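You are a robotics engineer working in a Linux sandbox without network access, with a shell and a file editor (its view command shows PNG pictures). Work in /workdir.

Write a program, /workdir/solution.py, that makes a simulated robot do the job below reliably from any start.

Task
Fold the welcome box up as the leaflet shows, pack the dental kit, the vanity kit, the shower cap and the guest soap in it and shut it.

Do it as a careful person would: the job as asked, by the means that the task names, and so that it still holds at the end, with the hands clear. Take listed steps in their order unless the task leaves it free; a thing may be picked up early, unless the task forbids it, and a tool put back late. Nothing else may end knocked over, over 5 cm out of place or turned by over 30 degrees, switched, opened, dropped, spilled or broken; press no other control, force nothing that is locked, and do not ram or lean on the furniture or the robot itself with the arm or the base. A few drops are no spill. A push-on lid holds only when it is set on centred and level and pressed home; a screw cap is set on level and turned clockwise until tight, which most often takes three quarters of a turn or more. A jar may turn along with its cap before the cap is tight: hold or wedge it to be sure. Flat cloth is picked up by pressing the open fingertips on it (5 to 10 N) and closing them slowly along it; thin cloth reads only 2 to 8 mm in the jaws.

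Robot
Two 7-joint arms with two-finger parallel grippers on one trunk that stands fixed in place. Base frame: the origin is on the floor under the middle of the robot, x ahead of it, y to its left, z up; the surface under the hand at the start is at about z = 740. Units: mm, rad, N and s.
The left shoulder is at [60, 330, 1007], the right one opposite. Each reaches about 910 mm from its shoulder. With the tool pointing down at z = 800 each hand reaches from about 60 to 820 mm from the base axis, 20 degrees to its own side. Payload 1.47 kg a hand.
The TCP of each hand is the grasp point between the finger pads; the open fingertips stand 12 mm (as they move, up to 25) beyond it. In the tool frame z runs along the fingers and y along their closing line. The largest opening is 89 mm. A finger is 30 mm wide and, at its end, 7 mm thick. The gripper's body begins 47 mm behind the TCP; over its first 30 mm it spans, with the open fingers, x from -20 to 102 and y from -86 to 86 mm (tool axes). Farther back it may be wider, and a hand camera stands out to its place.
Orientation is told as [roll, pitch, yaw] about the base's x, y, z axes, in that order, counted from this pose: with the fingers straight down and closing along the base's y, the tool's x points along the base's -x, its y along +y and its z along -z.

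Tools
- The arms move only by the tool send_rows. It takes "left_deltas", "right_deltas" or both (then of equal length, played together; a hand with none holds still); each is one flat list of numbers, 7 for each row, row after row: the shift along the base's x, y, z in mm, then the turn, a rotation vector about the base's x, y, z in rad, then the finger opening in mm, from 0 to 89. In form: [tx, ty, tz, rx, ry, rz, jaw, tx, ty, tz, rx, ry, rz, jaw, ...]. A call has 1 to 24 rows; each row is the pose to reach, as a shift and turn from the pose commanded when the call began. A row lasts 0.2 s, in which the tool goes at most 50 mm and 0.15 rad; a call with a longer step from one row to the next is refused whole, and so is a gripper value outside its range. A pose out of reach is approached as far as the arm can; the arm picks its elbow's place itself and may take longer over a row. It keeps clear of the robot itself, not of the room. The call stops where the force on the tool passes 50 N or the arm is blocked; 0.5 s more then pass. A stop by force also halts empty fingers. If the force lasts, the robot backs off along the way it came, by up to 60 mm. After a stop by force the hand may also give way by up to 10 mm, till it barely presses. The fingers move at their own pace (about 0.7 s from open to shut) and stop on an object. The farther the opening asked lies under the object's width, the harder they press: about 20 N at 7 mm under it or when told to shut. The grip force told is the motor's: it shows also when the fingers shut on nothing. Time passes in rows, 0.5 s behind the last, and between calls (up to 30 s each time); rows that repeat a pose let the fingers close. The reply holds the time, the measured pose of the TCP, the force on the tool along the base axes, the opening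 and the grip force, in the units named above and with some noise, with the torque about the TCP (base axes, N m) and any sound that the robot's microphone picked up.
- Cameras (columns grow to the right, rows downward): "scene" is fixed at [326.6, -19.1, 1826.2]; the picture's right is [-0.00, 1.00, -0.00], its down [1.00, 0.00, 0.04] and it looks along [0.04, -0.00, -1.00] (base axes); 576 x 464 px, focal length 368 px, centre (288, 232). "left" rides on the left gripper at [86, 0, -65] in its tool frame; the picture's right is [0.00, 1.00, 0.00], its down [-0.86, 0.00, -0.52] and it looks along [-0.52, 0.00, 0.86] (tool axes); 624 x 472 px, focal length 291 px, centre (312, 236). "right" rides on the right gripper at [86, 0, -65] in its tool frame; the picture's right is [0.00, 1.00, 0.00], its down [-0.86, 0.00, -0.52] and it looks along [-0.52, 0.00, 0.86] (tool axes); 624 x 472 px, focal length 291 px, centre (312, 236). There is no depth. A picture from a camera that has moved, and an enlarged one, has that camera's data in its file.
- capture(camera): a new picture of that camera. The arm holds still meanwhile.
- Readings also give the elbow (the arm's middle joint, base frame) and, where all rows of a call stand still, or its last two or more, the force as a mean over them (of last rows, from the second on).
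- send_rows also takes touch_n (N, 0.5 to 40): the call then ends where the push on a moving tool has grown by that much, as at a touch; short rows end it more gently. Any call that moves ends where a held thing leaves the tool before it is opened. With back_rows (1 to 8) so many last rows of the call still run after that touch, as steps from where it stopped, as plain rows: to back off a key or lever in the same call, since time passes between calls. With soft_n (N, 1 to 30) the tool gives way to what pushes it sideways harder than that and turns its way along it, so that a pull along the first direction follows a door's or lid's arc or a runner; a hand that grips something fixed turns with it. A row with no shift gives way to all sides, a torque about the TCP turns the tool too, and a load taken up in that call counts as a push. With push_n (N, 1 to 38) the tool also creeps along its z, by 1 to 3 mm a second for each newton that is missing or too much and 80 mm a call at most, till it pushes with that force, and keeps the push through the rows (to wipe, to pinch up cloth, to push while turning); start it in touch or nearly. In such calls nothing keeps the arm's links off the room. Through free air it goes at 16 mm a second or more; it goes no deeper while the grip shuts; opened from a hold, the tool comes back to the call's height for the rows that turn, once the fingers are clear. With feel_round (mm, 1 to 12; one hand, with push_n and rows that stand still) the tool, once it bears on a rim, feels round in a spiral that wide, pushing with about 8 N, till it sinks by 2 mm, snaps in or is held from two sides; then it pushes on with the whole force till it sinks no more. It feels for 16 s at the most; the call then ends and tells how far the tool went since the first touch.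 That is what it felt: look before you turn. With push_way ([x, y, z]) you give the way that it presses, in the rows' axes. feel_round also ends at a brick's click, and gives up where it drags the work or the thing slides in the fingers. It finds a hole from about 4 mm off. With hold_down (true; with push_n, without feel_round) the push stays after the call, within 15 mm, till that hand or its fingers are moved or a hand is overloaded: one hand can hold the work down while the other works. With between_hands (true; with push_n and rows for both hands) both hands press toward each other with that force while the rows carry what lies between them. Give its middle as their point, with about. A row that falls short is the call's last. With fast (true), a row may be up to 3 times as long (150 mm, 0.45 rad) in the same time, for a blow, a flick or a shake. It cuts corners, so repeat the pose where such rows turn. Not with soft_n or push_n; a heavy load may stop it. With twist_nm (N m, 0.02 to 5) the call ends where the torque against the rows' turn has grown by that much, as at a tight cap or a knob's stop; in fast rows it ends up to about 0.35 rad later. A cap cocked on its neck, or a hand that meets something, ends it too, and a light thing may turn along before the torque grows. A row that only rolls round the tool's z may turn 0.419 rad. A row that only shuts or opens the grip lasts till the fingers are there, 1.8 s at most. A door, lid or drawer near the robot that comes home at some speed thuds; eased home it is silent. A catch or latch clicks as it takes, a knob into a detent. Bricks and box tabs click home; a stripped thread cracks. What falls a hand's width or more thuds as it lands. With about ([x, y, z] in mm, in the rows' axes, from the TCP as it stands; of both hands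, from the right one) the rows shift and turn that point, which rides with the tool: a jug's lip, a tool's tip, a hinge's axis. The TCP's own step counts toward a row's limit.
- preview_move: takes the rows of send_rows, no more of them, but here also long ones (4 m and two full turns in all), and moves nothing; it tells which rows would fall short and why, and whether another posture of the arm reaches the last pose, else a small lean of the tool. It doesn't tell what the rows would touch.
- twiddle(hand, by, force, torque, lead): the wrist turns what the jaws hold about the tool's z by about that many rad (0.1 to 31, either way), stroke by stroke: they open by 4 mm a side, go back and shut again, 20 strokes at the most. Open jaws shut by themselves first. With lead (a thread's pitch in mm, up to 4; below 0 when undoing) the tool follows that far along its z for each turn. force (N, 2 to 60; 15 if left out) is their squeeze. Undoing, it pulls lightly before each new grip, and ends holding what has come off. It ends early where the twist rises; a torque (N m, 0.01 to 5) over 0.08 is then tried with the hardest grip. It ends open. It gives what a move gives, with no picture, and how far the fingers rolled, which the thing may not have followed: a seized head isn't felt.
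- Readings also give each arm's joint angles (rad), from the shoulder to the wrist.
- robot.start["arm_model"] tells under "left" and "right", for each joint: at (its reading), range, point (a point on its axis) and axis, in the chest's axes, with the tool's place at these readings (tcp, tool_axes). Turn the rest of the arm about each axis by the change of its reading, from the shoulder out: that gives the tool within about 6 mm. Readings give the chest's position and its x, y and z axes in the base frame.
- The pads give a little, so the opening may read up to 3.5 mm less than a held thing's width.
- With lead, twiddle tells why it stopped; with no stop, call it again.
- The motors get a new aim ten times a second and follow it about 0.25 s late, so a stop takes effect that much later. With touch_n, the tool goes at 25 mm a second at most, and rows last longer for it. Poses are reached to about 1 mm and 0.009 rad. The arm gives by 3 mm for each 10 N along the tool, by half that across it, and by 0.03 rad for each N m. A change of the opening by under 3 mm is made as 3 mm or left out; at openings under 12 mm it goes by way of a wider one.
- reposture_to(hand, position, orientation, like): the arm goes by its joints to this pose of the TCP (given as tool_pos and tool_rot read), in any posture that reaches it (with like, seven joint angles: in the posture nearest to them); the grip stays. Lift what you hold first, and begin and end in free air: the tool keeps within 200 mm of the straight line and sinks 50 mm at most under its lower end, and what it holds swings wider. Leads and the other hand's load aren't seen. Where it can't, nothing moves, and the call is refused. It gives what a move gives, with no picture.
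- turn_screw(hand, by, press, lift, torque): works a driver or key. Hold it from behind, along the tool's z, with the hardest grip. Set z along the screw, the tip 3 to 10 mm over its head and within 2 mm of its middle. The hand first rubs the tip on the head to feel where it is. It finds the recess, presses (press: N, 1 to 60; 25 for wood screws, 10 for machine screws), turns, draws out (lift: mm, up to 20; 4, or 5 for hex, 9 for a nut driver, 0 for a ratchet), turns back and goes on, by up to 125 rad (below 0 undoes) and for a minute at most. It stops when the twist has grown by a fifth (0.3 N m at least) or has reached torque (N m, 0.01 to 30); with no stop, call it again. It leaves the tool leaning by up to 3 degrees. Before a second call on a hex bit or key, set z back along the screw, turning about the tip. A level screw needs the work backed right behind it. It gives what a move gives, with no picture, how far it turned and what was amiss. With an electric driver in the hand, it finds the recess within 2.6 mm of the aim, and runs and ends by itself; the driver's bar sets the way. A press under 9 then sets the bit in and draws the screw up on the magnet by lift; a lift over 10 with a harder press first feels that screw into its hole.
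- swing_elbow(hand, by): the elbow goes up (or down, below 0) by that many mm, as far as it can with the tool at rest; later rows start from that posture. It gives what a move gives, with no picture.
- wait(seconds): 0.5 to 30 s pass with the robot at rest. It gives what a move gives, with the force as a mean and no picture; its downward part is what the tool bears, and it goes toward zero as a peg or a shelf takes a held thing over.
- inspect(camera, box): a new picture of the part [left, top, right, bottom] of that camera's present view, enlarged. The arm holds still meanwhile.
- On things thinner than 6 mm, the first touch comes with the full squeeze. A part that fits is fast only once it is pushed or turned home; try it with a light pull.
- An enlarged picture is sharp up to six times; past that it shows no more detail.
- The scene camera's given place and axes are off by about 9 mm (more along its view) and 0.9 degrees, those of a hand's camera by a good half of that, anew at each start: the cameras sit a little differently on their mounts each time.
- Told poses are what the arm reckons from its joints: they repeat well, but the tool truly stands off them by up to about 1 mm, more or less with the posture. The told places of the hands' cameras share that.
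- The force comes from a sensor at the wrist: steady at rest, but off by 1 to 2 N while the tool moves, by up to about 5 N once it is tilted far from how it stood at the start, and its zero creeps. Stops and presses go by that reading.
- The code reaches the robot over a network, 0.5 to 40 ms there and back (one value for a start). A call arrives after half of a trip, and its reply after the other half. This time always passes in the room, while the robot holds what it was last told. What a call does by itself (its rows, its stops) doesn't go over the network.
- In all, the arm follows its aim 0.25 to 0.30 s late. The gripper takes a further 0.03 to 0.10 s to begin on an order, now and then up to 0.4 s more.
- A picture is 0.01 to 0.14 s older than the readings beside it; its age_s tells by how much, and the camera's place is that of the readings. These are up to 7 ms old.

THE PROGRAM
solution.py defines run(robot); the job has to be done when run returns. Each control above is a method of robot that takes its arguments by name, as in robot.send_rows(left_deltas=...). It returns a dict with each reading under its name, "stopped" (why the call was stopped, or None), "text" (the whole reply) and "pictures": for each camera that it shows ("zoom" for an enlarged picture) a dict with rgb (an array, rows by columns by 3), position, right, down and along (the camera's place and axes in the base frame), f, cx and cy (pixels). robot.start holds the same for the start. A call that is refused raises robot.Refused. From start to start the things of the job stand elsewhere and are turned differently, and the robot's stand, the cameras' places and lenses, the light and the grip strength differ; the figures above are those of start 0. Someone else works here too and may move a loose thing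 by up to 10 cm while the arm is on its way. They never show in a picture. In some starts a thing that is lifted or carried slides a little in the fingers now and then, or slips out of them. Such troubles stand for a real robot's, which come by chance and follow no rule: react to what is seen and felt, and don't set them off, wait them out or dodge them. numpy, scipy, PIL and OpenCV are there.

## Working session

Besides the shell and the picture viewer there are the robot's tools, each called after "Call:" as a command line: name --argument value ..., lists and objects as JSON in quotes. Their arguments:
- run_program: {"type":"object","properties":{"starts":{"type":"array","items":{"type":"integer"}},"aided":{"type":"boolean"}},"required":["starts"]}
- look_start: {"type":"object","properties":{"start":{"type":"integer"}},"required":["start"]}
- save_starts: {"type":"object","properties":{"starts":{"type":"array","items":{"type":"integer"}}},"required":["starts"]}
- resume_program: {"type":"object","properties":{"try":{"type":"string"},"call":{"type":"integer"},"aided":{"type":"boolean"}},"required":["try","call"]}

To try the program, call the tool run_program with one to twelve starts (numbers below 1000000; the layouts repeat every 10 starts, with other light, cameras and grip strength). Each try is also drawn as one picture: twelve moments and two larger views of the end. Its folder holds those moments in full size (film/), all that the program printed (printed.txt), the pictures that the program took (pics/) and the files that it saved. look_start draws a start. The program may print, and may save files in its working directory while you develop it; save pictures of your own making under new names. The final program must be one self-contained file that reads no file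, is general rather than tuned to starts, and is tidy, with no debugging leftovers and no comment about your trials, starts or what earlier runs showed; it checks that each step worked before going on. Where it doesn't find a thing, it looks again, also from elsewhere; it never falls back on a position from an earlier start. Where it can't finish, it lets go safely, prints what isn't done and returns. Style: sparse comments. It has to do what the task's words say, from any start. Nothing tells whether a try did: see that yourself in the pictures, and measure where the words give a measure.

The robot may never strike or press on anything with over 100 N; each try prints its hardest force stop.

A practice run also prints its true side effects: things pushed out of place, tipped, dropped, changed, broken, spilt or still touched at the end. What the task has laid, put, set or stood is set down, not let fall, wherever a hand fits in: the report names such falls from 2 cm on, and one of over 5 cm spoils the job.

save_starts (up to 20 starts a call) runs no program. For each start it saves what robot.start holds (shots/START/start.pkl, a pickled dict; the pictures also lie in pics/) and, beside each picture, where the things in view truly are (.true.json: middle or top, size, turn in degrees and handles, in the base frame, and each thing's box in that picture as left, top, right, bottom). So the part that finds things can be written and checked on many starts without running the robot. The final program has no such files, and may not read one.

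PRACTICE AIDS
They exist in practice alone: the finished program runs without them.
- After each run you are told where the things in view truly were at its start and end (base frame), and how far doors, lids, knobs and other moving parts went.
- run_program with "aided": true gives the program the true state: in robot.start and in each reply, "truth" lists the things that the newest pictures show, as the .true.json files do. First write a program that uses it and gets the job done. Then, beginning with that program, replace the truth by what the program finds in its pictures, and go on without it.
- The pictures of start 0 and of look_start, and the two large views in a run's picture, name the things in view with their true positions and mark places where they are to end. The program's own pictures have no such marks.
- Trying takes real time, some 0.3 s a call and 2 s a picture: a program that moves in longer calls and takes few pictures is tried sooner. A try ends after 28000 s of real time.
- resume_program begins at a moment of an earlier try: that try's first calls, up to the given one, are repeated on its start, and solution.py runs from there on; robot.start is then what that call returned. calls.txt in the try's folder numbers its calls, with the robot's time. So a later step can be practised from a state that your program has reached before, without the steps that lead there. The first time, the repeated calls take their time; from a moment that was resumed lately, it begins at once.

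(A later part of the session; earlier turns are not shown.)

```bash
cd /workdir && cat src/e_job.py
```

```text
# ---------------------------------------------------------------- the job

SIDES, EARS, WINGS = ([name for name in FLAT if name.endswith(kind)] for kind in ('side', 'ear', 'wing'))
LID = ['back', 'lid', 'flap']
LID_STATES = ((20, 0), (36, 0), (28, 20), (49, 42), (87, 83, 93), (88, 93, 87))  # from wide open to shut
PLACE = {'x': 30, 'y': 30, 'yaw': 10}
HAND_MOUNT = (5, 5, 10, 0.6, 0.6, 0.6, 0.5, 2)
SCENE_MOUNT = (10, 10, 15, 1, 1, 1, 0.5, 1)

# X, Y and height in the box; the front strip stays free for the flap
PACKING = {
    'dental kit': (0, 38, 2),
    'vanity kit': (32, -14, 2),
    'shower cap': (32, -14, 20),
    'guest soap': (-45, -14, 2),
}


def require(condition, problem):
    if not condition:
        raise Trouble(problem)


def hand_for(y):
    return LEFT if y > 0 else RIGHT


def around(place, reach):
    return place['x'] - reach, place['x'] + reach, place['y'] - reach, place['y'] + reach


def freedom(box):
    return {**PLACE, **{name: 5 if box[name] > 12 else 1.5 for name in FLAT}}


def place_box(views, guesses):
    """The guess that fits the views best, moved to where it fits, and how well it does."""
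    fits = [(guess, *fit_box(views, guess, freedom(guess), reaches=(25, 14, 8, 5, 3, 2.5))) for guess in guesses]
    guess, box, share = max(fits, key=lambda fit: fit[2])
    return {**guess, **{key: box[key] for key in PLACE}}, share


class Job:
    def __init__(self, robot):
        self.arms = Arms(robot)
        self.eyes = Eyes(self.arms)
        self.box = {**FLAT, 'x': 550.0, 'y': 0.0, 'yaw': 0.0}
        self.edge, self.edge_slope = None, 0.0
        self.items, self.held = {}, {}
        self.holder = None

    @property
    def B(self):
        return frame_of(self.box)

    # ------------------------------------------------------------ looking

    def lookout(self, hand):
        x = np.clip(self.box['x'] + 30, 420, 560)
        return BENCH.aim(hand, (250, x, 210), roll=90, lean=20, jaw=89)

    def stand_back(self, *hands):
        for hand in hands:
            if hand == self.holder:
                self.holder = None
                self.arms.lift(hand)
        self.arms.travel({hand: self.lookout(hand) for hand in hands})
        for hand in hands:
            self.arms.unwind(hand)

    def look_from(self, hand, pose, height=860):
        try:
            self.arms.travel({hand: pose}, height)
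        except Trouble:
            pass  # a picture from short of the aim serves as well
        return self.eyes.capture(hand)

    def survey(self):
        """Find the blank and the table's edge, and calibrate the cameras on the blank's outline."""
        arms, eyes = self.arms, self.eyes
        aside = {hand: upright(hand, (400, -s * 480, 1040), -155) for hand, s in SIGN.items()}
        arms.travel(aside)
        scene = eyes.capture('scene')
        self.box = search_box(scene, self.box, range(0, 360, 5))
        close = eyes.close_up(self.box)
        self.box, share = fit_box([close], self.box, PLACE)
        require(share > 0.3, 'the blank was not found')

        x, y, _ = self.B.point(0, 50, 0)
        views, edge_views = [], [scene]
        for hand, s in SIGN.items():
            out = np.clip(-s * y, -20, 200)
            for ahead, sideways, height, roll in ((min(x - 40, 580), out + 60, 970, -180),
                                                  (min(x + 20, 560), out + 120, 980, 0),
                                                  (430, 280, 1000, 0),
                                                  (min(x, 580), out + 190, 950, 90)):
                views.append(self.look_from(hand, upright(hand, (ahead, -s * sideways, height), roll)))
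                edge_views += views[-1:] * (roll >= 0)
            self.stand_back(hand)

        box, _ = fit_box(views, self.box, PLACE, reaches=(30, 20, 12))
        mounts = {(hand, i): spread for hand in SIGN for i, spread in enumerate(HAND_MOUNT)}
        state, share = fit_box(views, {**box, **eyes.mounts}, {**PLACE, **mounts}, reaches=(20, 14, 8, 5, 3, 2.5))
        require(share > 0.8, "the hand cameras' pictures of the blank disagree")
        mounts = {('scene', i): spread for i, spread in enumerate(SCENE_MOUNT)}
        state, share = fit_box([close], state, mounts, reaches=(40, 25, 14, 8, 5, 3, 2.5))
        require(share > 0.7, 'the blank moved during the survey')
        eyes.mounts.update({key: state[key] for key in eyes.mounts})
        self.box = {key: state[key] for key in self.box}

        self.edge, self.edge_slope, clarity = find_edge(edge_views, self.box)
        require(clarity > 0.25, "the table's edge was not found")
        for name in ITEMS:
            found = (find_item(view, name, self.table()) for view in [scene] + views)
            self.items[name] = next(filter(None, found), None)

    def table(self):
        return self.edge, self.edge + 490, -580, 580

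    def observe(self, *hands, folds=()):
        """Update the box's place and folds; the named folds are searched over their whole range."""
        guesses = [{**self.box, **dict(zip(LID, state))} for state in LID_STATES] if 'lid' in folds else [self.box]
        views = [self.eyes.close_up(guesses[0])] + [self.eyes.capture(hand) for hand in hands]
        box, share = place_box(views, guesses)
        if share < 0.6:
            scene = self.eyes.capture('scene')
            guesses = [search_box(scene, guess, guess['yaw'] + np.arange(-45, 46, 5)) for guess in guesses]
            views[0] = self.eyes.close_up(guesses[0])
            box, share = max((box, share), place_box(views, guesses), key=lambda fit: fit[1])
        free = freedom(box)
        for name in folds:
            expected = box[name]
            box[name] = min([expected, *range(0, 121, 10)],
                            key=lambda a: mismatch(views, {**box, name: a}) + 4 * abs(a - expected))
        box, share = fit_box(views, box, {**free, **{name: 8 for name in folds}})
        require(share > 0.4, 'the box was not found')
        self.box.update({key: box[key] for key in (*PLACE, *folds)})
        return box

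    def approach(self, hand, pose):
        """Go to a pose above the box, and make sure from there that the box has not been moved."""
        before = dict(self.box)
        self.arms.travel({hand: pose}, 850)
        self.observe(OTHER[hand])
        require(is_near(self.B, frame_of(before), 6, 3), 'the box has been moved')
        self.box = before

    # ------------------------------------------------------------ items

    def locate(self, name):
        """Where an item lies; a lost one is looked for from the scene camera and then from both hands."""
        if not self.items[name]:
            self.stand_back(LEFT, RIGHT)
            self.items[name] = find_item(self.eyes.capture('scene'), name, self.table())
        for hand, s in SIGN.items():
            if not self.items[name]:
                views = (self.look_from(hand, upright(hand, (x, -s * y, 1000), 90))
                         for x, y in ((420, 400), (640, 400), (640, 160), (420, 160), (470, 20)))
                self.items[name] = next(filter(None, (find_item(view, name, self.table()) for view in views)), None)
                self.stand_back(hand)
        require(self.items[name], f'the {name} was not found')
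        return self.items[name]

    def in_box(self, item, margin=0):
        X, Y, _ = self.B.local(vec(item['x'], item['y'], TABLE))
        return abs(X) < 96 + margin and abs(Y) < 70 + margin

    def examine(self, hand, name):
        """Look at an item from above, and from all round unless it plainly lies flat on the table."""
        item = self.items[name]
        near = self.in_box(item, 90)
        above = item_grip(hand, name, {**item, 'z': 100 if near else 60})
        self.arms.travel({hand: moved(above, jaw=89)})
        views = [self.eyes.capture(hand)]
        seen = find_item(views[0], name, around(item, 120))
        if near or not seen or seen['share'] < 0.9:
            views += [self.look_from(hand, upright(hand, (item['x'], item['y'], 890), roll)) for roll in (-25, 45, 115)]
            seen = find_tumbled(views, name, around(item, 120))
        self.items[name] = seen
        return seen and np.hypot(seen['x'] - item['x'], seen['y'] - item['y']) < 25

    def take(self, hand, name, attempt):
        """Close the hand on an item; later attempts open it less and shift it along the item."""
        arms, item = self.arms, self.items[name]
        grip = item_grip(hand, name, item)
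        inside, width = self.in_box(item), grip[2] + 5
        shift = off_the_wall(self.B, name, item) + (0, 0, 0, 15, -15)[attempt % 5] * grip[1][:, 0]
        grip = moved(grip, shift + 3 * inside * UP)
        opening = width + (9 if inside else 24 if attempt < 2 else 12)
        arms.travel({hand: moved(grip, 55 * UP, opening)}, arms.goal[hand][0][2], least=2)
        blocked = arms.go(hand, moved(grip, jaw=opening), step=5, touch_n=4)
        if not blocked and abs(arms.grip(hand, grip[2]) - width + 1) < 3.5:
            self.held[hand] = name
            return True
        arms.grip(hand, opening)
        arms.lift(hand, 60)
        return False

    def free_spot(self, name, wish, taken):
        """The place nearest to wish where an item is clear of the other items and of the map taken."""
        others = distance_map([item_faces(n, item, True)[0] for n, item in self.items.items() if item and n != name])
        room, points = np.minimum(taken, others), item_rim(name, wish)
        for shift in sorted(table_grid(-300, 300, -400, 400, 10, 0).reshape(-1, 3), key=np.linalg.norm):
            x, y, _ = (points + shift).T
            if (self.edge + 25 < x.min() and x.max() < self.edge + 440 and np.abs(y).max() < 500
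                    and clearance(room, points + shift) > 40):
                return {'x': wish['x'] + shift[0], 'y': wish['y'] + shift[1], 'z': 0, 'yaw': wish['yaw']}
        raise Trouble(f'there is no room to set the {name} down')

    def lay_flat(self, hand, name):
        """Take an item that is held askew to the bare table, and let it settle there."""
        P, Q, jaw = self.arms.goal[hand]
        item = self.items[name]
        wish = {'x': self.edge + 90, 'y': -SIGN[hand] * 270, 'z': 0, 'yaw': 90}
        spot = self.free_spot(name, wish, distance_map(box_faces(self.box, self.B.point(0, 0, 1000))))
        over, level, _ = item_grip(hand, name, {**spot, 'z': P[2] - TABLE + 40})
        normal = level @ Q.T @ item_frame(name, item).R[:, 2]
        turn = unit(np.cross(normal * np.copysign(1, normal[2]), UP)) * min(item_tilt(name, item), 35)
        self.carry(hand, (P + 70 * UP, Q, jaw), (over, level, jaw), (over, rot(turn) @ level, jaw))
        self.draw_back(hand)

    def keep_lid_off(self, item):
        """Slide the box aside if its raised lid is in the way of a hand over the item."""
        X, Y, _ = self.B.local(vec(item['x'], item['y'], TABLE))
        y = np.clip(self.box['y'] + np.copysign(210, X) - X, -80, 80)
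        if self.box['back'] > 10 and Y > 50 and 100 < abs(X) < 190 and abs(y - self.box['y']) > 15:
            self.stand_back(LEFT, RIGHT)
            self.grip_front(wall_grip, y)
            self.arms.grip(LEFT, 25)
            self.stand_back(LEFT)
            self.observe(LEFT, RIGHT)

    def pick(self, name):
        """Take an item across its width, lying level in the hand; returns that hand."""
        failures = 0
        for _ in range(10):
            hand = hand_for(self.locate(name)['y'])
            self.keep_lid_off(self.items[name])
            if not self.examine(hand, name):
                continue
            if not self.take(hand, name, failures):
                failures += 1
            elif item_tilt(name, self.items[name]) > 10:
                self.lay_flat(hand, name)
            else:
                return hand
        raise Trouble(f'the {name} could not be picked up')

    def offset_in_hand(self, hand, name):
        """How far the held item has slid from where it was taken."""
        P, Q = self.arms.pose(hand)
        view = self.eyes.capture(hand)
        held = {'x': P[0], 'y': P[1], 'z': P[2] - TABLE - 8 - tip_length(ITEMS[name][1]),
                'yaw': np.degrees(np.arctan2(Q[1, 0], Q[0, 0]))}
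        seen, share = fit_item([view], name, held, {'x': 8, 'y': 8, 'z': 3}, (14, 8, 5, 3))
        shift = vec(*[seen[key] - held[key] for key in 'xyz'])
        return Q[:, 0] * (shift @ Q[:, 0]) + UP * shift[2] if share > 0.5 else np.zeros(3)

    def holds(self, hand):
        return self.arms.width(hand) > self.arms.goal[hand][2] + 0.5

    def carry(self, hand, *poses, **options):
        self.arms.go(hand, *poses, **{'step': 35, **options}, carrying=True)
        require(self.holds(hand), f'the {self.held[hand]} slipped out')

    def set_down(self, hand, name, place):
        """Carry the held item at its present height to place, and lower it until it rests."""
        arms = self.arms
        P, Q, _ = arms.goal[hand]
        goal = item_grip(hand, name, place, split_turn(hand, Q)[1])
        height = (P[2] - goal[0][2]) * UP
        self.carry(hand, moved(goal, height))
        offset = self.offset_in_hand(hand, name)
        goal = moved(goal, -offset * (1, 1, 0))
        self.carry(hand, moved(goal, height), moved(goal, (9 - min(offset[2], 0)) * UP), step=25)
        self.carry(hand, moved(goal, -5 * UP), step=1.5, touch_n=2.5)
        arms.grip(hand, ITEMS[name][1] + 7)
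        del self.held[hand]
        arms.go(hand, moved(goal, height, arms.goal[hand][2]))
        self.items[name] = place

    def clear_way(self):
        """Set aside the items that lie where the blank or the hands will pass."""
        first = OTHER[hand_for(self.box['y'])]
        path = [self.B]
        for goal in (side_station(first, self.edge), side_station(OTHER[first], self.edge), front_station(self.edge)):
            while not is_near(path[-1], goal, 1, 1):
                path += slide_path(path[-1], next_stage(path[-1], goal, self.edge))
        swept = distance_map([B.world(panel[3]) for B in path for panel in PANELS.values()])
        for name in sorted(ITEMS, key=lambda name: -abs(self.locate(name)['y'])):
            if clearance(swept, item_rim(name, self.items[name])) <= 25:
                spot = self.free_spot(name, self.items[name], swept)
                hand = self.pick(name)
                self.carry(hand, moved(self.arms.goal[hand], 28 * UP))
                self.set_down(hand, name, spot)
                self.stand_back(hand)

    def pack(self, name):
        arms = self.arms
        X, Y, Z = PACKING[name]
        hand = self.pick(name)

        def over(X, height):
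            x, y, _ = self.B.point(X, Y, 0)
            return {'x': x, 'y': y, 'z': height, 'yaw': self.box['yaw']}

        here, beside = arms.goal[hand], item_grip(hand, name, over(SIGN[hand] * 200, 28), 90)
        if abs(self.B.local(here[0])[0]) > 170:
            self.carry(hand, moved(here, 28 * UP), beside)
        else:
< truncated lines 312-464 >
...ner=25)

    def squeeze_front(self):
        """Rocking the shut hand lifts the tabs over the floor; sliding it down draws them into their slots."""
        arms = self.arms
        for pitch, jaw in [(0, 8), (0, 2)] + [(7, 2), (-1, 2)] * 5:
            gap = min(arms.width(RIGHT), 14)
            pose = front_tip(self.B, gap - 71.5, 10 + gap * sin(pitch), pitch, gap, back=0)
            arms.go(RIGHT, moved(pose, jaw=jaw), least=4)
            if pitch <= 0 and jaw == 2 and arms.width(RIGHT) < 8:
                arms.bear_down(RIGHT, 25, keep=False)
                self.box.update({'front': 90, 'top': 85, 'inner': 95, 'right side': 90})
                return

    def fold_front(self):
        """Raise the front wall, roll the inner wall over the ears and squeeze it home."""
        arms = self.arms
        if self.box['front'] > 78:
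            return
        if not is_near(self.B, front_station(self.edge), 18, 10):
            self.slide_to(RIGHT, front_station(self.edge))
            self.stand_back(RIGHT)
            self.observe(LEFT, RIGHT)
        self.hold_side()
        self.observe(RIGHT)
        B = self.B
        self.raise_front()
        for stage in ((15, 32, 18), (30, 33, 14), (45, 35, 8), (60, 36, 3)):
            arms.go(RIGHT, front_roll(B, *stage), least=2)
        for Z, jaw in ((17, 25), (10, 21)):
            arms.go(RIGHT, front_tip(B, jaw - 71.5, Z, 0, jaw, back=0), least=2)
        self.squeeze_front()
        arms.go(RIGHT, moved(front_tip(B, -63.5, 12, 0, 8, back=0), jaw=25), least=3)
        arms.lift(RIGHT)
        arms.grip(LEFT, 30)
        arms.lift(LEFT, 75)
        self.stand_back(LEFT, RIGHT)
        self.observe(LEFT, RIGHT, folds=['front'])
        require(self.box['front'] > 78, 'the front wall did not stay folded')

    def grip_front(self, grip, y=0):
        """The left hand takes the front wall and slides the box to where the lid is within reach."""
        arms, B, goal = self.arms, self.B, lid_station(self.edge, y)
        self.approach(LEFT, grip(B, 50, 32))
        arms.go(LEFT, grip(B, 0, 32), moved(grip(B), jaw=32))
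        require(4.5 < arms.grip(LEFT, 0) < 9, 'the front wall was not gripped')
        arms.go(LEFT, grip(goal), step=10, least=3, carrying=True)
        self.box.update(x=goal.origin[0], y=goal.origin[1], yaw=goal.yaw)

    def lock_tabs(self):
        """Press the front wall's top until both tabs have clicked into the floor."""
        arms = self.arms
        self.box.update(top=90, inner=90)
        for X, force in ((10, 25), (52, 30), (-52, 30)):
            over = self.B.aim(RIGHT, (X, -67.5, 62), roll=90)
            self.approach(RIGHT, over)
            require(arms.go(RIGHT, moved(over, -14 * UP), step=2, touch_n=3), "the front wall's top was not felt")
            arms.bear_down(RIGHT, 10, keep=False)
            arms.bear_down(RIGHT, force, keep=False)
            arms.lift(RIGHT, 30)
            self.stand_back(RIGHT)
            self.observe(LEFT, RIGHT)
            if arms.clicks >= 2:
                return
        self.grip_front(wall_grip)
        arms.bear_down(LEFT, 38, keep=False)  # draws the tabs into their slots for the next try
        arms.grip(LEFT, 25)
        raise Trouble('the tabs did not click')

    def lift_lid(self):
        """Tip the tray to get a hand around the right wing, and set it back while the lid is raised."""
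        arms, B, back = self.arms, self.B, self.box['back']

        def tipped(a):
            return B.hinged((0, -70.5, 0), (a, 0, 0))

        def pull(tray, a):
            """Taut and leaning back, so that the back wall's crease gives and not the lid's."""
            return lid_grip(tray.lid(a).tilted(-5).shifted(0, 2, 0), RIGHT, 107)

        arms.go(LEFT, *[wall_grip(tipped(a)) for a in range(5, 26, 5)], carrying=True)
        L = tipped(25).lid(back).tilted(self.box['lid'])
        arms.go(RIGHT, lid_grip(L, RIGHT, 182, 60), lid_grip(L, RIGHT, 107, 60), moved(lid_grip(L, RIGHT, 107), jaw=60))
        require(0.8 < arms.grip(RIGHT, 0) < 3.5, 'the wing was not gripped')
        shares = np.arange(1, 7) / 6
        arms.move({LEFT: [wall_grip(tipped(25 * (1 - t))) for t in shares],
                   RIGHT: [pull(tipped(25 * (1 - t)), back + (45 - back) * t) for t in shares]}, least=2, carrying=True)
        arms.go(RIGHT, *[pull(B, a) for a in range(52, 85, 8)], lid_grip(B.lid(90), RIGHT, 107), carrying=True)

    def raise_lid(self):
        """Ends with the lid upright in the right hand."""
        self.grip_front(wall_grip)
        arms, B, back, lid = self.arms, self.B, self.box['back'], self.box['lid']
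        if back + 0.6 * lid < 30:
            self.lift_lid()
            arms.grip(RIGHT, 14)
            arms.go(RIGHT, moved(lid_grip(B.lid(90), RIGHT, 64.5), jaw=14))
            require(0.8 < arms.grip(RIGHT, 0) < 3.5, 'the lid was not gripped')
        else:
            way = [B.lid(back + (90 - back) * t).tilted(lid * (1 - t)) for t in np.linspace(0, 1, 8)]
            arms.go(RIGHT, lid_grip(way[0], RIGHT, 182, 50), lid_grip(way[0], RIGHT, 64.5, 50))
            require(0.8 < arms.grip(RIGHT, 0) < 12, 'the lid was not gripped')
            arms.go(RIGHT, *[lid_grip(L, RIGHT, 64.5) for L in way], carrying=True)
        arms.grip(LEFT, 30)
        arms.lift(LEFT)

    def fold_flap(self, L):
        """The flap is bent only lightly: its spring is what keeps the box shut."""
        self.arms.go(LEFT, flap_push(L, 60, 95, 30), flap_push(L, 0, 70, 12), flap_push(L, 0, gap=12),
                     *[flap_push(L, a) for a in (0, 15, 30, 45, 60, 75, 90, 100, 112)])
        self.arms.go(LEFT, flap_push(L, 90), flap_push(L, 70, gap=40))

    def fold_wings(self, L):
        """Each wing is bent while the other hand pinches the lid; a long pinch would overfold the left one."""
        arms = self.arms

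        def approach(hand):
            return wing_push(L, hand, 0, 90, gap=12), wing_push(L, hand, 0, 32, gap=12)

        def bend(hand, jaw):
            return ([wing_push(L, hand, a) for a in (0, 34, 68, 101, 135)]
                    + [wing_hold(L, hand, 34, 52), wing_hold(L, hand, jaw)])

        arms.go(LEFT, (L.point(-200, 130, 110), *arms.goal[LEFT][1:]), *approach(LEFT), *bend(LEFT, 22))
        require(arms.width(LEFT) < 25, 'the left wing was not folded')
        arms.grip(RIGHT, 40)
        arms.go(RIGHT, lid_grip(L, RIGHT, 182, 40), *approach(RIGHT))
        arms.move({LEFT: [lid_grip(L, LEFT, 44)] * 9 + [wing_hold(L, LEFT, 22)],
                   RIGHT: [approach(RIGHT)[1], *bend(RIGHT, 18)]})
        require(arms.width(RIGHT) < 21, 'the right wing was not folded')
        arms.wait(6)

    def lid_is_folded(self):
        return self.box['back'] > 20 and self.box['flap'] > 30 and min(self.box[name] for name in WINGS) > 84

    def fold_lid(self):
        if self.lid_is_folded():
            return
        self.raise_lid()
        arms, B = self.arms, self.B
        self.box['back'] = 36
        if self.box['flap'] <= 30:
            self.fold_flap(B.lid(90))
            self.box['flap'] = 54
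        self.fold_wings(B.lid(90))
        self.box.update(dict.fromkeys(WINGS, 93))
        arms.move({hand: [wing_hold(B.lid(a), hand, arms.goal[hand][2]) for a in (80, 70, 60, 50, 42)]
                   + [wing_hold(B.lid(42), hand, jaw, 54) for jaw in (30, 40, 50, 60)]
                   + [wing_hold(B.lid(42), hand, 60, 170)] for hand in SIGN})
        self.stand_back(LEFT, RIGHT)
        self.observe(LEFT, RIGHT, folds=LID + WINGS)
        require(self.lid_is_folded(), 'a fold of the lid did not hold')

    # ------------------------------------------------------------ shutting

    def leave_front(self):
        arms, B = self.arms, self.B
        arms.grip(LEFT, 18)
        arms.go(LEFT, corner_grip(B, 0, 18), corner_grip(B, 45, 18), B.aim(LEFT, (180, -85, 100), 90, 25, jaw=18),
                back_stop(B, 180, 60, 100))

    def bring_lid_over(self):
        """The right hand raises the lid while the left one holds the box, and brings it over until the wings are in."""
        arms, B, rest = self.arms, self.B, min(self.box['back'] + 0.7 * self.box['lid'], 70)
        start, arc = under_lid(B, rest - 7), lid_arc(B)
        arms.go(RIGHT, moved(start, B.way(110, 0, 60)), moved(start, B.way(90, 0, 0)), start,
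                *[under_lid(B, a) for a in np.linspace(rest + 3, 80, 5)])
        arms.go(RIGHT, *arc[:5])
        self.leave_front()
        for i in range(5, len(arc)):
            if arms.go(RIGHT, arc[i], touch_n=12):
                arms.go(RIGHT, *arc[i - 1::-1])
                raise Trouble('the wings did not go into the box')

    def bring_lid_back(self):
        """A lid whose crease is bent is pushed at its foot, against the right hand, or its wings meet the ears."""
        arms, B, back, lid = self.arms, self.B, self.box['back'], self.box['lid']
        way = [lid_push(B, back + (90 - back) * t, lid + 10 * t, 13) for t in np.linspace(0, 1, 5)]
        gap = 25 + 100 * max(cos(back + lid), 0)
        self.leave_front()
        arms.go(RIGHT, front_stop(B, 20, 110), front_stop(B, 10, 25), front_stop(B, 0, 25))
        arms.go(LEFT, *[moved(way[0], B.way(X, gap, Z)) for X, Z in ((-110, 60), (-80, 0), (0, 0))])
        require(not arms.go(LEFT, *way, lid_push(B, 90, 58, 40), step=5, touch_n=10), 'the lid did not come over')
        arms.go(RIGHT, front_stop(B, 25, 40), front_stop(B, 25, 140), self.lookout(RIGHT))
        self.box.update(back=87, lid=60)
        self.observe(RIGHT)
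        require(is_near(self.B, B, 15, 5), 'the box slid away')
        cradle = lid_arc(self.B)[-1]
        arms.go(RIGHT, moved(cradle, B.way(100, 30, 60)), moved(cradle, B.way(0, -15, 30)), cradle)

    def tuck_flap(self):
        """With the left hand behind the box, bend the flap in and lower it; further in if it meets the wall."""
        arms, B = self.arms, self.B
        arms.go(LEFT, back_stop(B, -35, 40, 80), back_stop(B, -35, 10, 32))
        arms.go(LEFT, back_stop(B, -35, 0, 32), least=3)
        for flap in (110, 119, 128):
            arms.go(RIGHT, lid_cradle(B, 152, flap - 16), lid_cradle(B, 154, flap), least=2)
            if not arms.go(RIGHT, lid_cradle(B, 160, flap), lid_cradle(B, 164, flap - 4, 22), step=3, touch_n=4):
                break
        else:
            arms.go(LEFT, back_stop(B, -35, 60, 32), back_stop(B, 180, 60, 100))
            arms.go(RIGHT, *lid_arc(B)[::-1])
            raise Trouble('the flap did not go into the box')
        arms.go(RIGHT, *[lid_cradle(B, a, flap, 22) for a, flap in ((165, 80), (166, 50), (168, 30))])
        arms.go(LEFT, back_stop(B, -35, 15, 32), back_stop(B, 10, 15, 100))

    def press_lid(self):
        arms, B = self.arms, self.B
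        arms.travel({LEFT: B.aim(LEFT, (15, -30, 80), roll=90, lean=12)})
        arms.go(LEFT, B.aim(LEFT, (15, -30, 56), roll=90, lean=12), step=4, touch_n=8)

    def lid_is_down(self, angle):
        return self.box['back'] + self.box['lid'] > angle and self.box['flap'] > 70

    def shut(self):
        arms = self.arms
        self.observe(LEFT, RIGHT, folds=LID)
        if self.lid_is_down(160):
            self.press_lid()
        else:
            self.grip_front(corner_grip)
            if self.box['lid'] < 10 or self.box['back'] + self.box['lid'] < 38:
                self.bring_lid_over()
            else:
                self.bring_lid_back()
            self.tuck_flap()
            self.press_lid()
            free = moved(arms.goal[RIGHT], 25 * UP)
            arms.go(RIGHT, free, moved(free, self.B.way(100, 0, 0)), least=2)
        arms.wait(8)  # the crease sets while it is held
        arms.go(LEFT, moved(arms.goal[LEFT], 17 * UP), least=4)
        self.stand_back(LEFT, RIGHT)
        self.observe(LEFT, RIGHT, folds=LID)
        require(self.lid_is_down(174), 'the lid did not stay shut')

    # ------------------------------------------------------------ the whole

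    def draw_back(self, hand):
        """Put down what the hand holds, open it and withdraw it along the fingers."""
        arms = self.arms
        arms.sync(hand)
        P, Q, _ = arms.goal[hand]
        if hand in self.held:
            self.items[self.held.pop(hand)] = {'x': P[0], 'y': P[1], 'z': 0, 'yaw': Frame(P, Q).yaw}
            if self.holds(hand):
                arms.go(hand, moved(arms.goal[hand], (TABLE + 25 - P[2]) * UP), step=4, touch_n=2.5)
        if P[2] < TABLE + 200:
            arms.grip(hand, min(arms.width(hand) + 16, 89))
            arms.go(hand, moved(arms.goal[hand], -80 * Q[:, 2]))
            arms.sync(hand)
        self.stand_back(hand)

    def pull_in(self, hand):
        """Free an arm that is at full stretch."""
        here = self.arms.goal[hand]
        self.arms.go(hand, moved(here, 20 * UP + 100 * unit(vec(60, -SIGN[hand] * 330, 1007) - here[0])))
        self.stand_back(hand)

    def swing_back(self, hand):
        require(self.arms.pose(hand)[0][2] > TABLE + 100, 'it is too low to swing away')
        self.arms.swing_to(hand, self.lookout(hand))

    def let_go(self):
        """Get both hands clear; one may have to wait for the other, or be at the end of a joint."""
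        self.holder = None
        busy = [RIGHT, LEFT]
        for way in (self.draw_back, self.draw_back, self.stand_back, self.pull_in, self.swing_back):
            for hand in busy[:]:
                try:
                    way(hand)
                    busy.remove(hand)
                except Trouble as trouble:
                    print(f'Drawing back the {hand} hand: {trouble}.')
        return not busy

    def steps(self):
        """Label, action, and the folds to look at afresh before it is tried again."""
        return [
            ('survey the table', self.survey, None),
            ('make room', self.clear_way, []),
            ('fold up the sides', self.fold_sides, SIDES),
            ('fold in the ears', self.fold_ears, EARS),
            ('fold the front wall', self.fold_front, ['front']),
            ('lock its tabs', self.lock_tabs, []),
            ('fold the back wall, wings and flap', self.fold_lid, LID + WINGS),
            *[(f'pack the {name}', lambda name=name: self.pack(name), []) for name in ITEMS],
            ('shut the box', self.shut, None),
        ]

    def attempt(self, label, action, folds, tries=4):
        for i in range(tries):
            try:
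                if i and folds is not None:
                    self.observe(LEFT, RIGHT, folds=folds)
                action()
                return True
            except Trouble as trouble:
                print(f'Trying to {label}: {trouble}.')
                if not self.let_go():
                    break
        return False


def run(robot):
    job = Job(robot)
    steps = job.steps()
    for i, step in enumerate(steps):
        if not job.attempt(*step):
            print('Not done: ' + '; '.join(label for label, _, _ in steps[i:]) + '.')
            return
    print('The box is folded, packed and shut.')
```

```bash
cd /workdir && sed -n 308,468p src/e_job.py
```

```text
        here, beside = arms.goal[hand], item_grip(hand, name, over(SIGN[hand] * 200, 28), 90)
        if abs(self.B.local(here[0])[0]) > 170:
            self.carry(hand, moved(here, 28 * UP), beside)
        else:
            self.carry(hand, moved(here, 72 * UP), moved(beside, 44 * UP), beside)
        self.observe(OTHER[hand])
        self.carry(hand, item_grip(hand, name, over(SIGN[hand] * 200, 70), 90))
        place = over(X, Z)
        self.set_down(hand, name, place)

        arms.go(hand, moved(arms.goal[hand], 30 * UP, 89))
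        seen = self.items[name] = find_item(self.eyes.capture(hand), name, around(place, 60), Z)
        self.stand_back(hand)
        require(seen and seen['share'] > 0.5 and self.in_box(seen), f'the {name} does not lie in the box')
        X, Y, _ = self.B.local(item_faces(name, seen, True)[0]).T
        require(np.abs(X).max() < 87 and -50 < Y.min(), f'the {name} lies in the way of the lid')

    # ------------------------------------------------------------ holding the blank

    def press(self, hand, pose):
        arms = self.arms
        if self.holder:
            self.stand_back(self.holder)
        arms.travel({hand: moved(pose, 8 * UP)})
        touched = arms.go(hand, moved(pose, -7 * UP), touch_n=3)
        require(touched and abs(arms.pose(hand)[0][2] - pose[0][2]) < 5, "the box's floor was not felt")
        arms.bear_down(hand, 15)
        self.holder = hand

    def drag(self, hand, path):
        arms, B = self.arms, self.B
        P, Q, jaw = arms.goal[hand]
        rows = [(F.world(B.local(P)), F.R @ B.R.T @ Q, jaw) for F in path]
        onward = unit(rows[-1][0] - ([(P,)] + rows)[-2][0])
        rows += [moved(rows[-1], 2 * onward), rows[-1]]
        end = ''
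        while rows and not end:
            sunk = arms.goal[hand][0][2] - P[2]
            end = arms.send({hand: [moved(row, sunk * UP) for row in rows[:24]]},
                            push_n=15, push_way=[0, 0, -1], hold_down=True)
            rows = rows[24:]
        now = arms.goal[hand]
        turn = np.degrees(rotvec(now[1] @ Q.T)[2])
        x, y, _ = now[0] + rot((0, 0, turn)) @ (B.origin - P)
        self.box.update(x=x, y=y, yaw=B.yaw + turn)
        if end:
            self.stand_back(hand)

    def slide_to(self, hand, goal):
        """Slide the blank by its floor, and keep it held down there."""
        arms = self.arms
        for _ in range(14):
            B = self.B
            stage = next_stage(B, goal, self.edge)
            hold = floor_hold(B, hand)
            if not all(-190 < split_turn(hand, floor_hold(F, hand)[1])[1] < 132 for F in [B] + slide_path(B, stage)):
                hold = floor_hold(B, hand, roll=-90)
            P, Q, _ = arms.goal[hand]
            if (self.holder != hand or np.linalg.norm(P - hold[0]) > 18
                    or np.linalg.norm(rotvec(Q @ hold[1].T)) > 0.4):
                self.press(hand, hold)
            elif is_near(B, goal, 5, 3):
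                return
            else:
                self.drag(hand, slide_path(B, stage))
            expected = self.B.origin
            self.observe(OTHER[hand])
            if np.linalg.norm(self.B.origin - expected) > 35:
                self.stand_back(hand)
                self.clear_way()
        raise Trouble('the blank could not be slid into place')

    # ------------------------------------------------------------ folding

    def fold_sides(self):
        first = OTHER[hand_for(self.box['y'])]
        for hand in (first, OTHER[first]):
            if self.box[f'{hand} side'] < 65:
                self.fold_side(hand)

    def fold_side(self, hand):
        """Get a finger under the side where it overhangs the table, and overbend it."""
        arms, name = self.arms, f'{hand} side'
        self.slide_to(OTHER[hand], side_station(hand, self.edge))
        B = self.B
        x, y, _ = B.point(SIGN[hand] * 136, -47, 0)
        Y = -62 + min(0, self.edge + self.edge_slope * y - 7 - x) / B.way(0, 1, 0)[0]
        Y += 20 * sin(side_pitch(B))
        overbend = np.linspace(75, 141 + side_pitch(B) / 4, 8)
        arms.travel({hand: side_tip(B, hand, 162, Y, 15)}, 820)
        require(not arms.go(hand, side_tip(B, hand, 157, Y, -18), touch_n=6),
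                f'the finger did not get under the {name}')
        arms.go(hand, side_tip(B, hand, 146, Y, -18), *[side_push(B, hand, a, Y) for a in range(10, 71, 10)],
                *[side_push(B, hand, a, y) for a, y in zip(overbend, [Y / 2, -20] + [0] * 6)])
        arms.wait(8)
        arms.go(hand, *[side_push(B, hand, a) for a in (124, 107, 90)],
                side_tip(B, hand, 115, 0, 45), side_tip(B, hand, 125, 0, 70))
        self.stand_back(hand)
        self.box[name] = 82
        self.observe(hand, folds=[name])
        require(self.box[name] >= 65, f'the {name} does not stand')

    def fold_ears(self):
        holder = self.holder or RIGHT
        self.slide_to(holder, front_station(self.edge))
        for hand in (OTHER[holder], holder):
            ends = [end for end in ('front', 'back') if self.box[f'{hand} {end} ear'] < 55]
            if ends:
                if self.holder != OTHER[hand]:
                    self.press(OTHER[hand], floor_hold(self.B, OTHER[hand], jaw=60, lean=11))
                    self.observe(hand)
                for end in ends:
                    self.fold_ear(hand, end)
                self.stand_back(hand)
        self.stand_back(self.holder)
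        self.observe(LEFT, RIGHT, folds=EARS)
        require(min(self.box[name] for name in EARS) >= 55, 'an ear is not folded in')

    def fold_ear(self, hand, end):
        arms, B, e = self.arms, self.B, 1 if end == 'back' else -1
        arms.travel({hand: ear_push(B, hand, e, 0, 48, gap=16)}, 840)
        arms.go(hand, *[ear_push(B, hand, e, a, 48) for a in range(0, 46, 15)],
                *[ear_push(B, hand, e, a) for a in np.linspace(60, 162, 8)])
        arms.wait(3)
        arms.go(hand, *[ear_push(B, hand, e, a) for a in (144, 126, 108, 90)],
                ear_push(B, hand, e, 80, gap=6), ear_push(B, hand, e, 80, gap=6, Z=70))
        self.box[f'{hand} {end} ear'] = 88

    def hold_side(self):
        """The left hand holds its side wall upright, as a stop for the front wall."""
        arms, B = self.arms, self.B
        self.approach(LEFT, B.aim(LEFT, (101, 25, 66), pitch=-12, jaw=44))
        arms.go(LEFT, B.aim(LEFT, (101, 15, 13), pitch=-12, jaw=44),
                moved(B.aim(LEFT, (96, 15, 10), lean=-1.5, pitch=-12), jaw=30))
        require(0.8 < arms.grip(LEFT, 0) < 3.5, 'the side wall was not gripped')
        arms.bear_down(LEFT, 12)
        self.box['left side'] = 90

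    def raise_front(self):
        """Bring the front wall upright, with the inner wall lying level over the ears."""
        arms, B = self.arms, self.B
        if self.box['top'] > 30:
            stages = [B.aim(RIGHT, (26, -72 - r * cos(a), r * sin(a)), roll=90, pitch=50, jaw=70, offset=(0, 35))
                      for a, r in ((35, 55), (50, 42), (70, 42), (90, 42))]
            arms.travel({RIGHT: stages[0]})
            arms.go(RIGHT, *stages[1:], front_roll(B, 0, 31, 20, 42), least=2)
            return
        arms.travel({RIGHT: front_tip(B, -193, 15)}, 840)
        require(not arms.go(RIGHT, front_tip(B, -189, -14), front_tip(B, -175, -14), touch_n=6),
                'the finger did not get under the inner wall')
        arms.go(RIGHT, *[front_tip(B, -61.5 - 107 * cos(a), 107 * sin(a) - 14) for a in range(0, 51, 10)],
                *[front_tip(B, -69.5 - r * cos(a) - sin(a), 1 + r * sin(a) - cos(a))
                  for a, r in ((60, 88), (70, 86), (80, 84), (90, 84))])
        self.box['front'] = 47
        arms.go(RIGHT, front_roll(B, -70, 30, 26, 20), front_roll(B, -50, 30, 22, 42),
                *[front_roll(B, a, 31, 20, 42) for a in (-30, -15, 0)], least=2)
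        self.box.update(top=55, inner=25)

    def squeeze_front(self):
        """Rocking the shut hand lifts the tabs over the floor; sliding it down draws them into their slots."""
        arms = self.arms
```

```bash
cd /workdir && cat src/d_poses.py && cat src/c_arms.py
```

```text
# ---------------------------------------------------------------- hand poses

BASE_FRONT = 185
FINGERTIP = np.array([(x, s * y, z) for x in (-15, 15) for s in (-1, 1) for y, z in ((7, 0), (12, -9))], float)


def floor_hold(B, hand, roll=90, jaw=89, lean=8):
    return B.aim(hand, (48, 0, 2), roll=roll, lean=lean, jaw=jaw)


def side_station(hand, edge):
    """Where a side wall overhangs the table's edge while the blank clears the robot's base."""
    outline = np.vstack([panel[3] for panel in PANELS.values()])
    for turn in range(14, 90, 2):
        B = Frame.on_table(edge - 14 + 136 * sin(turn) + 47 * cos(turn), 60 * SIGN[hand], -90 - SIGN[hand] * turn)
        if B.world(outline)[:, 0].min() > BASE_FRONT:
            break
    return B


def front_station(edge):
    return Frame.on_table(np.clip(497, edge + 110, edge + 150), 0, -90)


def lid_station(edge, y):
    """Where both arms reach all round the box."""
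    return Frame.on_table(np.clip(460, edge + 84, edge + 165), y, -90)


def is_near(A, B, distance, angle):
    return np.linalg.norm(A.origin - B.origin) < distance and abs(wrap(A.yaw - B.yaw)) < angle


def next_stage(B, goal, edge):
    """The next place on the way to goal: long turns are made in the middle of the table."""
    turn = wrap(goal.yaw - B.yaw)
    if abs(turn) < 85:
        return goal
    hub = vec(edge + 200, 0, TABLE)
    far = np.linalg.norm(B.point(0, 59, 0) - hub) > 50
    return Frame(hub, rot((0, 0, B.yaw + np.sign(turn) * (5 if far else 60)))).shifted(0, -59, 0)


def slide_path(start, goal):
    """The blank only turns while it slides, so a turn on the spot is made in small circles."""
    turn = wrap(goal.yaw - start.yaw)
    a, b = start.point(0, 59, 0), goal.point(0, 59, 0)
    distance = np.linalg.norm(goal.origin - start.origin)
    laps = np.ceil(abs(turn) / 18) if abs(turn) > 1.5 + 0.1 * distance else 0
    n = int(max(8 * laps, distance / 18 + 1, abs(turn) / 3 + 1))
    return [Frame(a + (b - a) * t + 18 * vec(1 - cos(360 * laps * t), sin(360 * laps * t), 0),
                  rot((0, 0, start.yaw + turn * t))).shifted(0, -59, 0) for t in np.arange(1, n + 1) / n]


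def side_pitch(B):
    """Keeps the wrist away from the arm's own base where the blank is turned far."""
    return min(14 - abs(wrap(B.yaw + 90)), 0)


def side_tip(B, hand, X, Y, Z, finger=-7):
    return B.aim(hand, (X, Y, Z), lean=30, pitch=side_pitch(B), offset=(0, finger))


def side_push(B, hand, angle, Y=0):
    if angle < 60:
        return side_tip(B, hand, 89.5 + 51 * cos(angle), Y, 51 * sin(angle) - 11.3)
    X, Z = 96 + 40 * cos(angle) + sin(angle), 1 + 40 * sin(angle) - cos(angle)
    return side_tip(B, hand, X, Y, Z, -7 if angle < 120 else 7)


def ear_push(B, hand, end, angle, radius=44, gap=0, Z=10):
    along, out = vec(-sin(angle), end * cos(angle), 0), vec(cos(angle), end * sin(angle), 0)
    p = vec(96, end * 67.5, Z) + radius * along + out * (1 + gap + 15 * abs(out[0]) + 8 * abs(out[1]))
    return B.aim(hand, p, roll=90, lean=12 * max(out[0], 0), pitch=-12 * out[1])


def front_tip(B, Y, Z, pitch=30, jaw=0, back=7):
    """The right hand with its rear finger at (Y, Z)."""
    return B.aim(RIGHT, (26, Y, Z), roll=90, pitch=pitch, jaw=jaw, offset=(0, -jaw / 2 - back))


def front_roll(B, angle, radius, pitch, jaw=None):
    """The rear finger on the inner wall, which hangs angle below the level from the wall's top."""
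    skin = 1 + 2.2 * max(sin(angle), 0)
    Y = -67.3 + radius * cos(angle) + skin * sin(angle)
    Z = 53.5 - radius * sin(angle) + skin * cos(angle)
    return front_tip(B, Y, Z, pitch, jaw or (Y + 72) / cos(pitch), back=7 * (angle < -pitch))


def wall_grip(B, up=0, jaw=0):
    return B.aim(LEFT, (30, -67.5, 15 + up), roll=90, jaw=jaw)


def corner_grip(B, up=0, jaw=0):
    """A hold on the front wall that leans out of the lid's way."""
    return B.aim(LEFT, (52 + up * sin(32), -67.5 - 0.3 * jaw, 30 + up * cos(32)), roll=90, lean=32, jaw=jaw)


def front_stop(B, gap, Z):
    return B.aim(RIGHT, (-60, -79 - gap, Z), roll=90, pitch=35)


def back_stop(B, X, gap, Z):
    return B.aim(LEFT, (X, 79.5 + gap, Z), roll=90, lean=18, pitch=-14)


def lid_grip(L, hand, X, jaw=0, inward=0):
    return L.aim(hand, (X, 80, inward), lean=90, jaw=jaw)


def wing_push(L, hand, angle, radius=34, gap=0):
    X = 92.5 + radius * cos(angle) + (1 + gap) * sin(angle)
    Z = radius * sin(angle) - (1 + gap) * cos(angle) - np.interp(angle, [0, 25, 80, 100], [12, 7, 7, 0])
    return lid_grip(L, hand, X, 50, Z - 25)


def wing_hold(L, hand, jaw, X=44):
    """One finger on the lid's outer face and one over the folded wing."""
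    return lid_grip(L, hand, X, jaw, jaw / 2 - 2)


def flap_push(L, angle, radius=32, gap=0):
    Y = 132 + radius * cos(angle) + (1 + gap) * sin(angle)
    Z = radius * sin(angle) - (1 + gap) * cos(angle) - np.interp(angle, [0, 29, 80, 100], [12, 7, 7, -7])
    return L.aim(LEFT, (20, Y, Z), roll=90, pitch=-90)


def on_lid(B, L, hand, X, radius, lean, gap=0):
    """The shut hand, reaching in from its own side, with the fingertips on the lid's outer face."""
    Q, out = B.aim(hand, (0, 0, 0), lean=lean)[1], L.way(0, 0, -1)
    tip = L.point(SIGN[hand] * X, radius, -1 - gap - np.max(-FINGERTIP @ Q.T @ out))
    tip[2] = max(tip[2], TABLE + 10)
    return tip - tip_length(0) * Q[:, 2], Q, 0


def under_lid(B, opening):
    """Under a low lid the hand comes in steeply, to keep clear of the table."""
    low = np.interp(opening, [15, 29], [1, 0])
    return on_lid(B, B.lid(opening), RIGHT, 52 + 26 * low, 112, 90 - 45 * low, 18 * low)


def lid_push(B, back, lid, radius):
    return on_lid(B, B.lid(back).tilted(lid), LEFT, 50, radius + 15 * cos(back + lid) + 5, 50)


def lid_cradle(B, opening, flap, radius=26):
    """One finger on the lid's outer face and one on the flap's."""
    span = vec(28 + radius * cos(flap) + sin(flap), 1 + radius * sin(flap) - cos(flap))
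    jaw = np.linalg.norm(span)
    F = B.lid(opening).shifted(0, 104, -1).tilted(-np.degrees(np.arctan2(*span)))
    return F.aim(RIGHT, (52, 15, jaw / 2), lean=90, jaw=jaw)


def lid_arc(B):
    """The cradle's way from the upright lid until the flap hangs over the front wall."""
    stages = [(82, 10), (86, 25), (90, 40), (98, 55), (108, 67)] + [(a, 78) for a in (118, 129, 140, 150)]
    return [lid_cradle(B, *stage) for stage in stages]


def item_grip(hand, name, item, near_roll=25):
    """The grip across the item's width, or its thickness if it is on edge, the way round nearer to near_roll."""
    F = item_frame(name, item)
    across = 2 if abs(F.R[2, 1]) > 0.7 else 1
    yaw = np.degrees(np.arctan2(F.R[1, across], F.R[0, across])) - 90
    roll, width = near_roll + wrap(-SIGN[hand] * yaw - near_roll, 180), ITEMS[name][across]
    return upright(hand, F.origin + UP * (8 - ITEMS[name][2] / 2 + tip_length(width)), roll, width - 5)


def off_the_wall(B, name, item):
    """The shift along an item that keeps the fingers clear of the box's side wall."""
    F = item_frame(name, item)
    X, Y, Z = B.local(F.origin)
    gap = abs(X) - 96
    if abs(gap) > 19 or abs(Y) > 100 or Z > 58:
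        return np.zeros(3)
    shift = B.way(np.sign(X) * (np.copysign(19, gap) - gap), 0, 0)
    along = F.R[:, 0] * np.sign(F.R[:, 0] @ shift)
    return shift + UP * along[2] * min(shift @ shift / max(along @ shift, 1e-6), ITEMS[name][0] / 2 - 12)

# ---------------------------------------------------------------- arms

def split_turn(hand, Q):
    """Tilt of the tool from the vertical (a rotation vector) and its roll."""
    axis = np.cross(-UP, Q[:, 2])
    tilt = unit(axis) * np.degrees(np.arctan2(np.linalg.norm(axis), -Q[2, 2]))
    x = rot(-tilt) @ Q[:, 0]
    return tilt, wrap(np.degrees(np.arctan2(-SIGN[hand] * x[1], x[0])) + 40) - 40


def join_turn(hand, tilt, roll):
    return rot(tilt) @ axes(-UP, vec(cos(roll), -SIGN[hand] * sin(roll), 0))


def upright(hand, position, roll, jaw=89):
    return vec(*position), join_turn(hand, np.zeros(3), roll), jaw


def moved(pose, shift=(0, 0, 0), jaw=None):
    return pose[0] + shift, pose[1], pose[2] if jaw is None else jaw


def rows_between(hand, start, goal, step=45, least=1):
    (tilt0, roll0), (tilt1, roll1) = split_turn(hand, start[1]), split_turn(hand, goal[1])
    turn = np.hypot(np.linalg.norm(tilt1 - tilt0), roll1 - roll0)
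    n = int(np.ceil(max(least, np.linalg.norm(goal[0] - start[0]) / step, turn / 7.8)))
    while True:
        rows = [(start[0] + (goal[0] - start[0]) * t,
                 join_turn(hand, tilt0 + (tilt1 - tilt0) * t, roll0 + (roll1 - roll0) * t), goal[2])
                for t in np.arange(1, n + 1) / n]
        if all(np.linalg.norm(rotvec(b[1] @ a[1].T)) < 0.148 for a, b in zip([start] + rows, rows)):
            return rows
        n += 1


def corners(xs, ys, zs):
    return np.array([(x, y, z) for x in xs for y in ys for z in zs], float)


def arm_solids(tool, jaw, elbow):
    """Convex pieces that enclose an arm, for masking it out of pictures."""
    tip = tip_length(jaw)
    solids = [np.vstack([corners((-17, 17), s * vec(jaw / 2 - 2, jaw / 2 + 14), [tip + 2]),
                         corners((-17, 17), s * vec(jaw / 2 - 2, jaw / 2 + 34), [tip - 62])]) for s in (-1, 1)]
    solids.append(corners((-22, 22), (-jaw / 2 - 40, jaw / 2 + 40), (tip - 58, -75)))
    solids += [corners((-42, 42), (-55, 55), (-75, -170)), corners((20, 105), (-22, 22), (-45, -130)),
               corners((-60, 60), (-60, 60), (-170, -310))]
    ball = corners(*[(-70, 70)] * 3)
    return [tool.world(s) for s in solids] + [np.vstack([ball + tool.point(0, 0, -280), ball + elbow])]


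class Arms:
    """Both arms. A pose is (TCP, tool axes, opening)."""

    def __init__(self, robot):
        self.robot, self.reply = robot, dict(robot.start)
        self.goal = {hand: (*self.pose(hand), min(self.width(hand), 89)) for hand in SIGN}
        self.clicks = 0

    def call(self, control, **arguments):
        try:
            reply = getattr(self.robot, control)(**arguments)
        except self.robot.Refused as refusal:
            raise Trouble(f'the robot refused a call ({refusal})')
        self.reply.update(reply)
        self.clicks += str(reply.get('heard')).count('click')
        return reply

    def pose(self, hand):
        turn = Rotation.from_euler('xyz', self.reply[f'{hand}_tool_rot']).as_matrix()
        return vec(*self.reply[f'{hand}_tool_pos']), turn @ np.diag([-1, 1, -1])

    def width(self, hand):
        return max(float(self.reply[f'{hand}_gripper_width']), 0)

    def solids(self, hand):
        return arm_solids(Frame(*self.pose(hand)), self.width(hand), vec(*self.reply[f'{hand}_elbow']))

    def sync(self, hand):
        self.goal[hand] = (*self.pose(hand), self.goal[hand][2])

    def wait(self, seconds):
        self.call('wait', seconds=seconds)

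    def send(self, rows, **options):
        """One call of up to 24 rows a hand; returns why it ended early, if it did."""
        deltas = {}
        for hand, poses in rows.items():
            P, Q, _ = self.goal[hand]
            deltas[f'{hand}_deltas'] = [float(x) for p, q, jaw in poses
                                        for x in (*(p - P), *rotvec(q @ Q.T), np.clip(jaw, 0, 89))]
        reply = self.call('send_rows', **deltas, **options)
        end = reply['stopped'] or next((key for key in reply if 'reach' in key), '')
        for hand, poses in rows.items():
            self.goal[hand] = poses[-1]
            if end or 'push_n' in options:
                self.sync(hand)
        return end

    def move(self, routes, step=45, least=1, carrying=False, **options):
        """Take each hand through its poses; True if a touch ended the move."""
        paths = {}
        for hand, poses in routes.items():
            starts = [self.goal[hand]] + poses
            paths[hand] = [row for a, b in zip(starts, poses) for row in rows_between(hand, a, b, step, least)]
        while paths:
            n = min(24, max(map(len, paths.values())))
            end = self.send({hand: (path + path[-1:] * n)[:n] for hand, path in paths.items()}, **options)
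            if 'left the tool' in end:
                if carrying:
                    raise Trouble('the grip was lost')
                for hand, path in paths.items():
                    here = self.goal[hand]
                    k = np.argmin([np.linalg.norm(row[0] - here[0]) for row in path[:n]])
                    paths[hand] = rows_between(hand, here, path[k], step) + path[k + 1:]
            elif 'touch_n' in options and 'as much as was asked' in end:
                return True
            elif end:
                raise Trouble(f'a move ended early ({end})')
            else:
                paths = {hand: path[n:] for hand, path in paths.items() if len(path) > n}
        return False

    def go(self, hand, *poses, **options):
        return self.move({hand: list(poses)}, **options)

    def travel(self, goals, height=860, **options):
        """Up, across and down."""
        routes = {}
        for hand, goal in goals.items():
            here, level = self.goal[hand], max(height, goal[0][2])
            rise, drop = level - here[0][2], level - goal[0][2]
            routes[hand] = ([moved(here, rise * UP)] * bool(rise > 1) + [moved(goal, drop * UP)]
                            + [goal] * bool(drop > 1))
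        self.move(routes, **options)

    def grip(self, hand, opening):
        self.go(hand, moved(self.goal[hand], jaw=opening), least=2)
        return self.width(hand)

    def bear_down(self, hand, force, keep=True):
        end = self.send({hand: [self.goal[hand]] * (3 if keep else 5)},
                        push_n=force, push_way=[0, 0, -1], hold_down=keep)
        if end:
            raise Trouble(f'pressing down ended early ({end})')

    def swing_to(self, hand, pose):
        """Go by the joints, into the posture with the elbow over the shoulder."""
        turn = Rotation.from_matrix(pose[1] @ np.diag([-1, 1, -1])).as_euler('xyz')
        self.call('reposture_to', hand=hand, position=pose[0].tolist(), orientation=turn.tolist(),
                  like=[0, 0.2, 0, 2, 0, 1.3, 1.6])
        self.sync(hand)

    def unwind(self, hand):
        joints = self.reply[f'{hand}_joint angles']
        if max(abs(joints[0]), abs(joints[2])) > 0.6 or abs(joints[4]) > 1.5:
            self.swing_to(hand, self.pose(hand))

    def lift(self, hand, height=70):
        self.go(hand, moved(self.goal[hand], height * UP))
        self.sync(hand)


class Eyes:
    def __init__(self, arms):
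        self.arms = arms
        self.mounts = {(camera, i): 0.0 for camera in ('scene', LEFT, RIGHT) for i in range(8)}
        self.overview = None

    def view(self, camera, picture):
        view = View(picture, camera, self.mounts)
        for hand in SIGN:
            view.hide(self.arms.solids(hand)[:3 if hand == camera else None])
        return view

    def capture(self, camera):
        view = self.view(camera, self.arms.call('capture', camera=camera)['pictures'][camera])
        if camera == 'scene':
            self.overview = view
        return view

    def close_up(self, box):
        """The part of the scene camera's view around the box, enlarged."""
        uv = self.overview.project(np.vstack(box_faces(box, self.overview.told.origin)))
        size = vec(*self.overview.shape[::-1])
        half = size * min(((np.ptp(uv, axis=0) / 2 + 22) / size).max(), 0.5)
        middle = np.clip((uv.min(0) + uv.max(0)) / 2, half, size - half)
        part = [int(x) for x in (*(middle - half), *(middle + half))]
        return self.view('scene', self.arms.call('inspect', camera='scene', box=part)['pictures']['zoom'])
```

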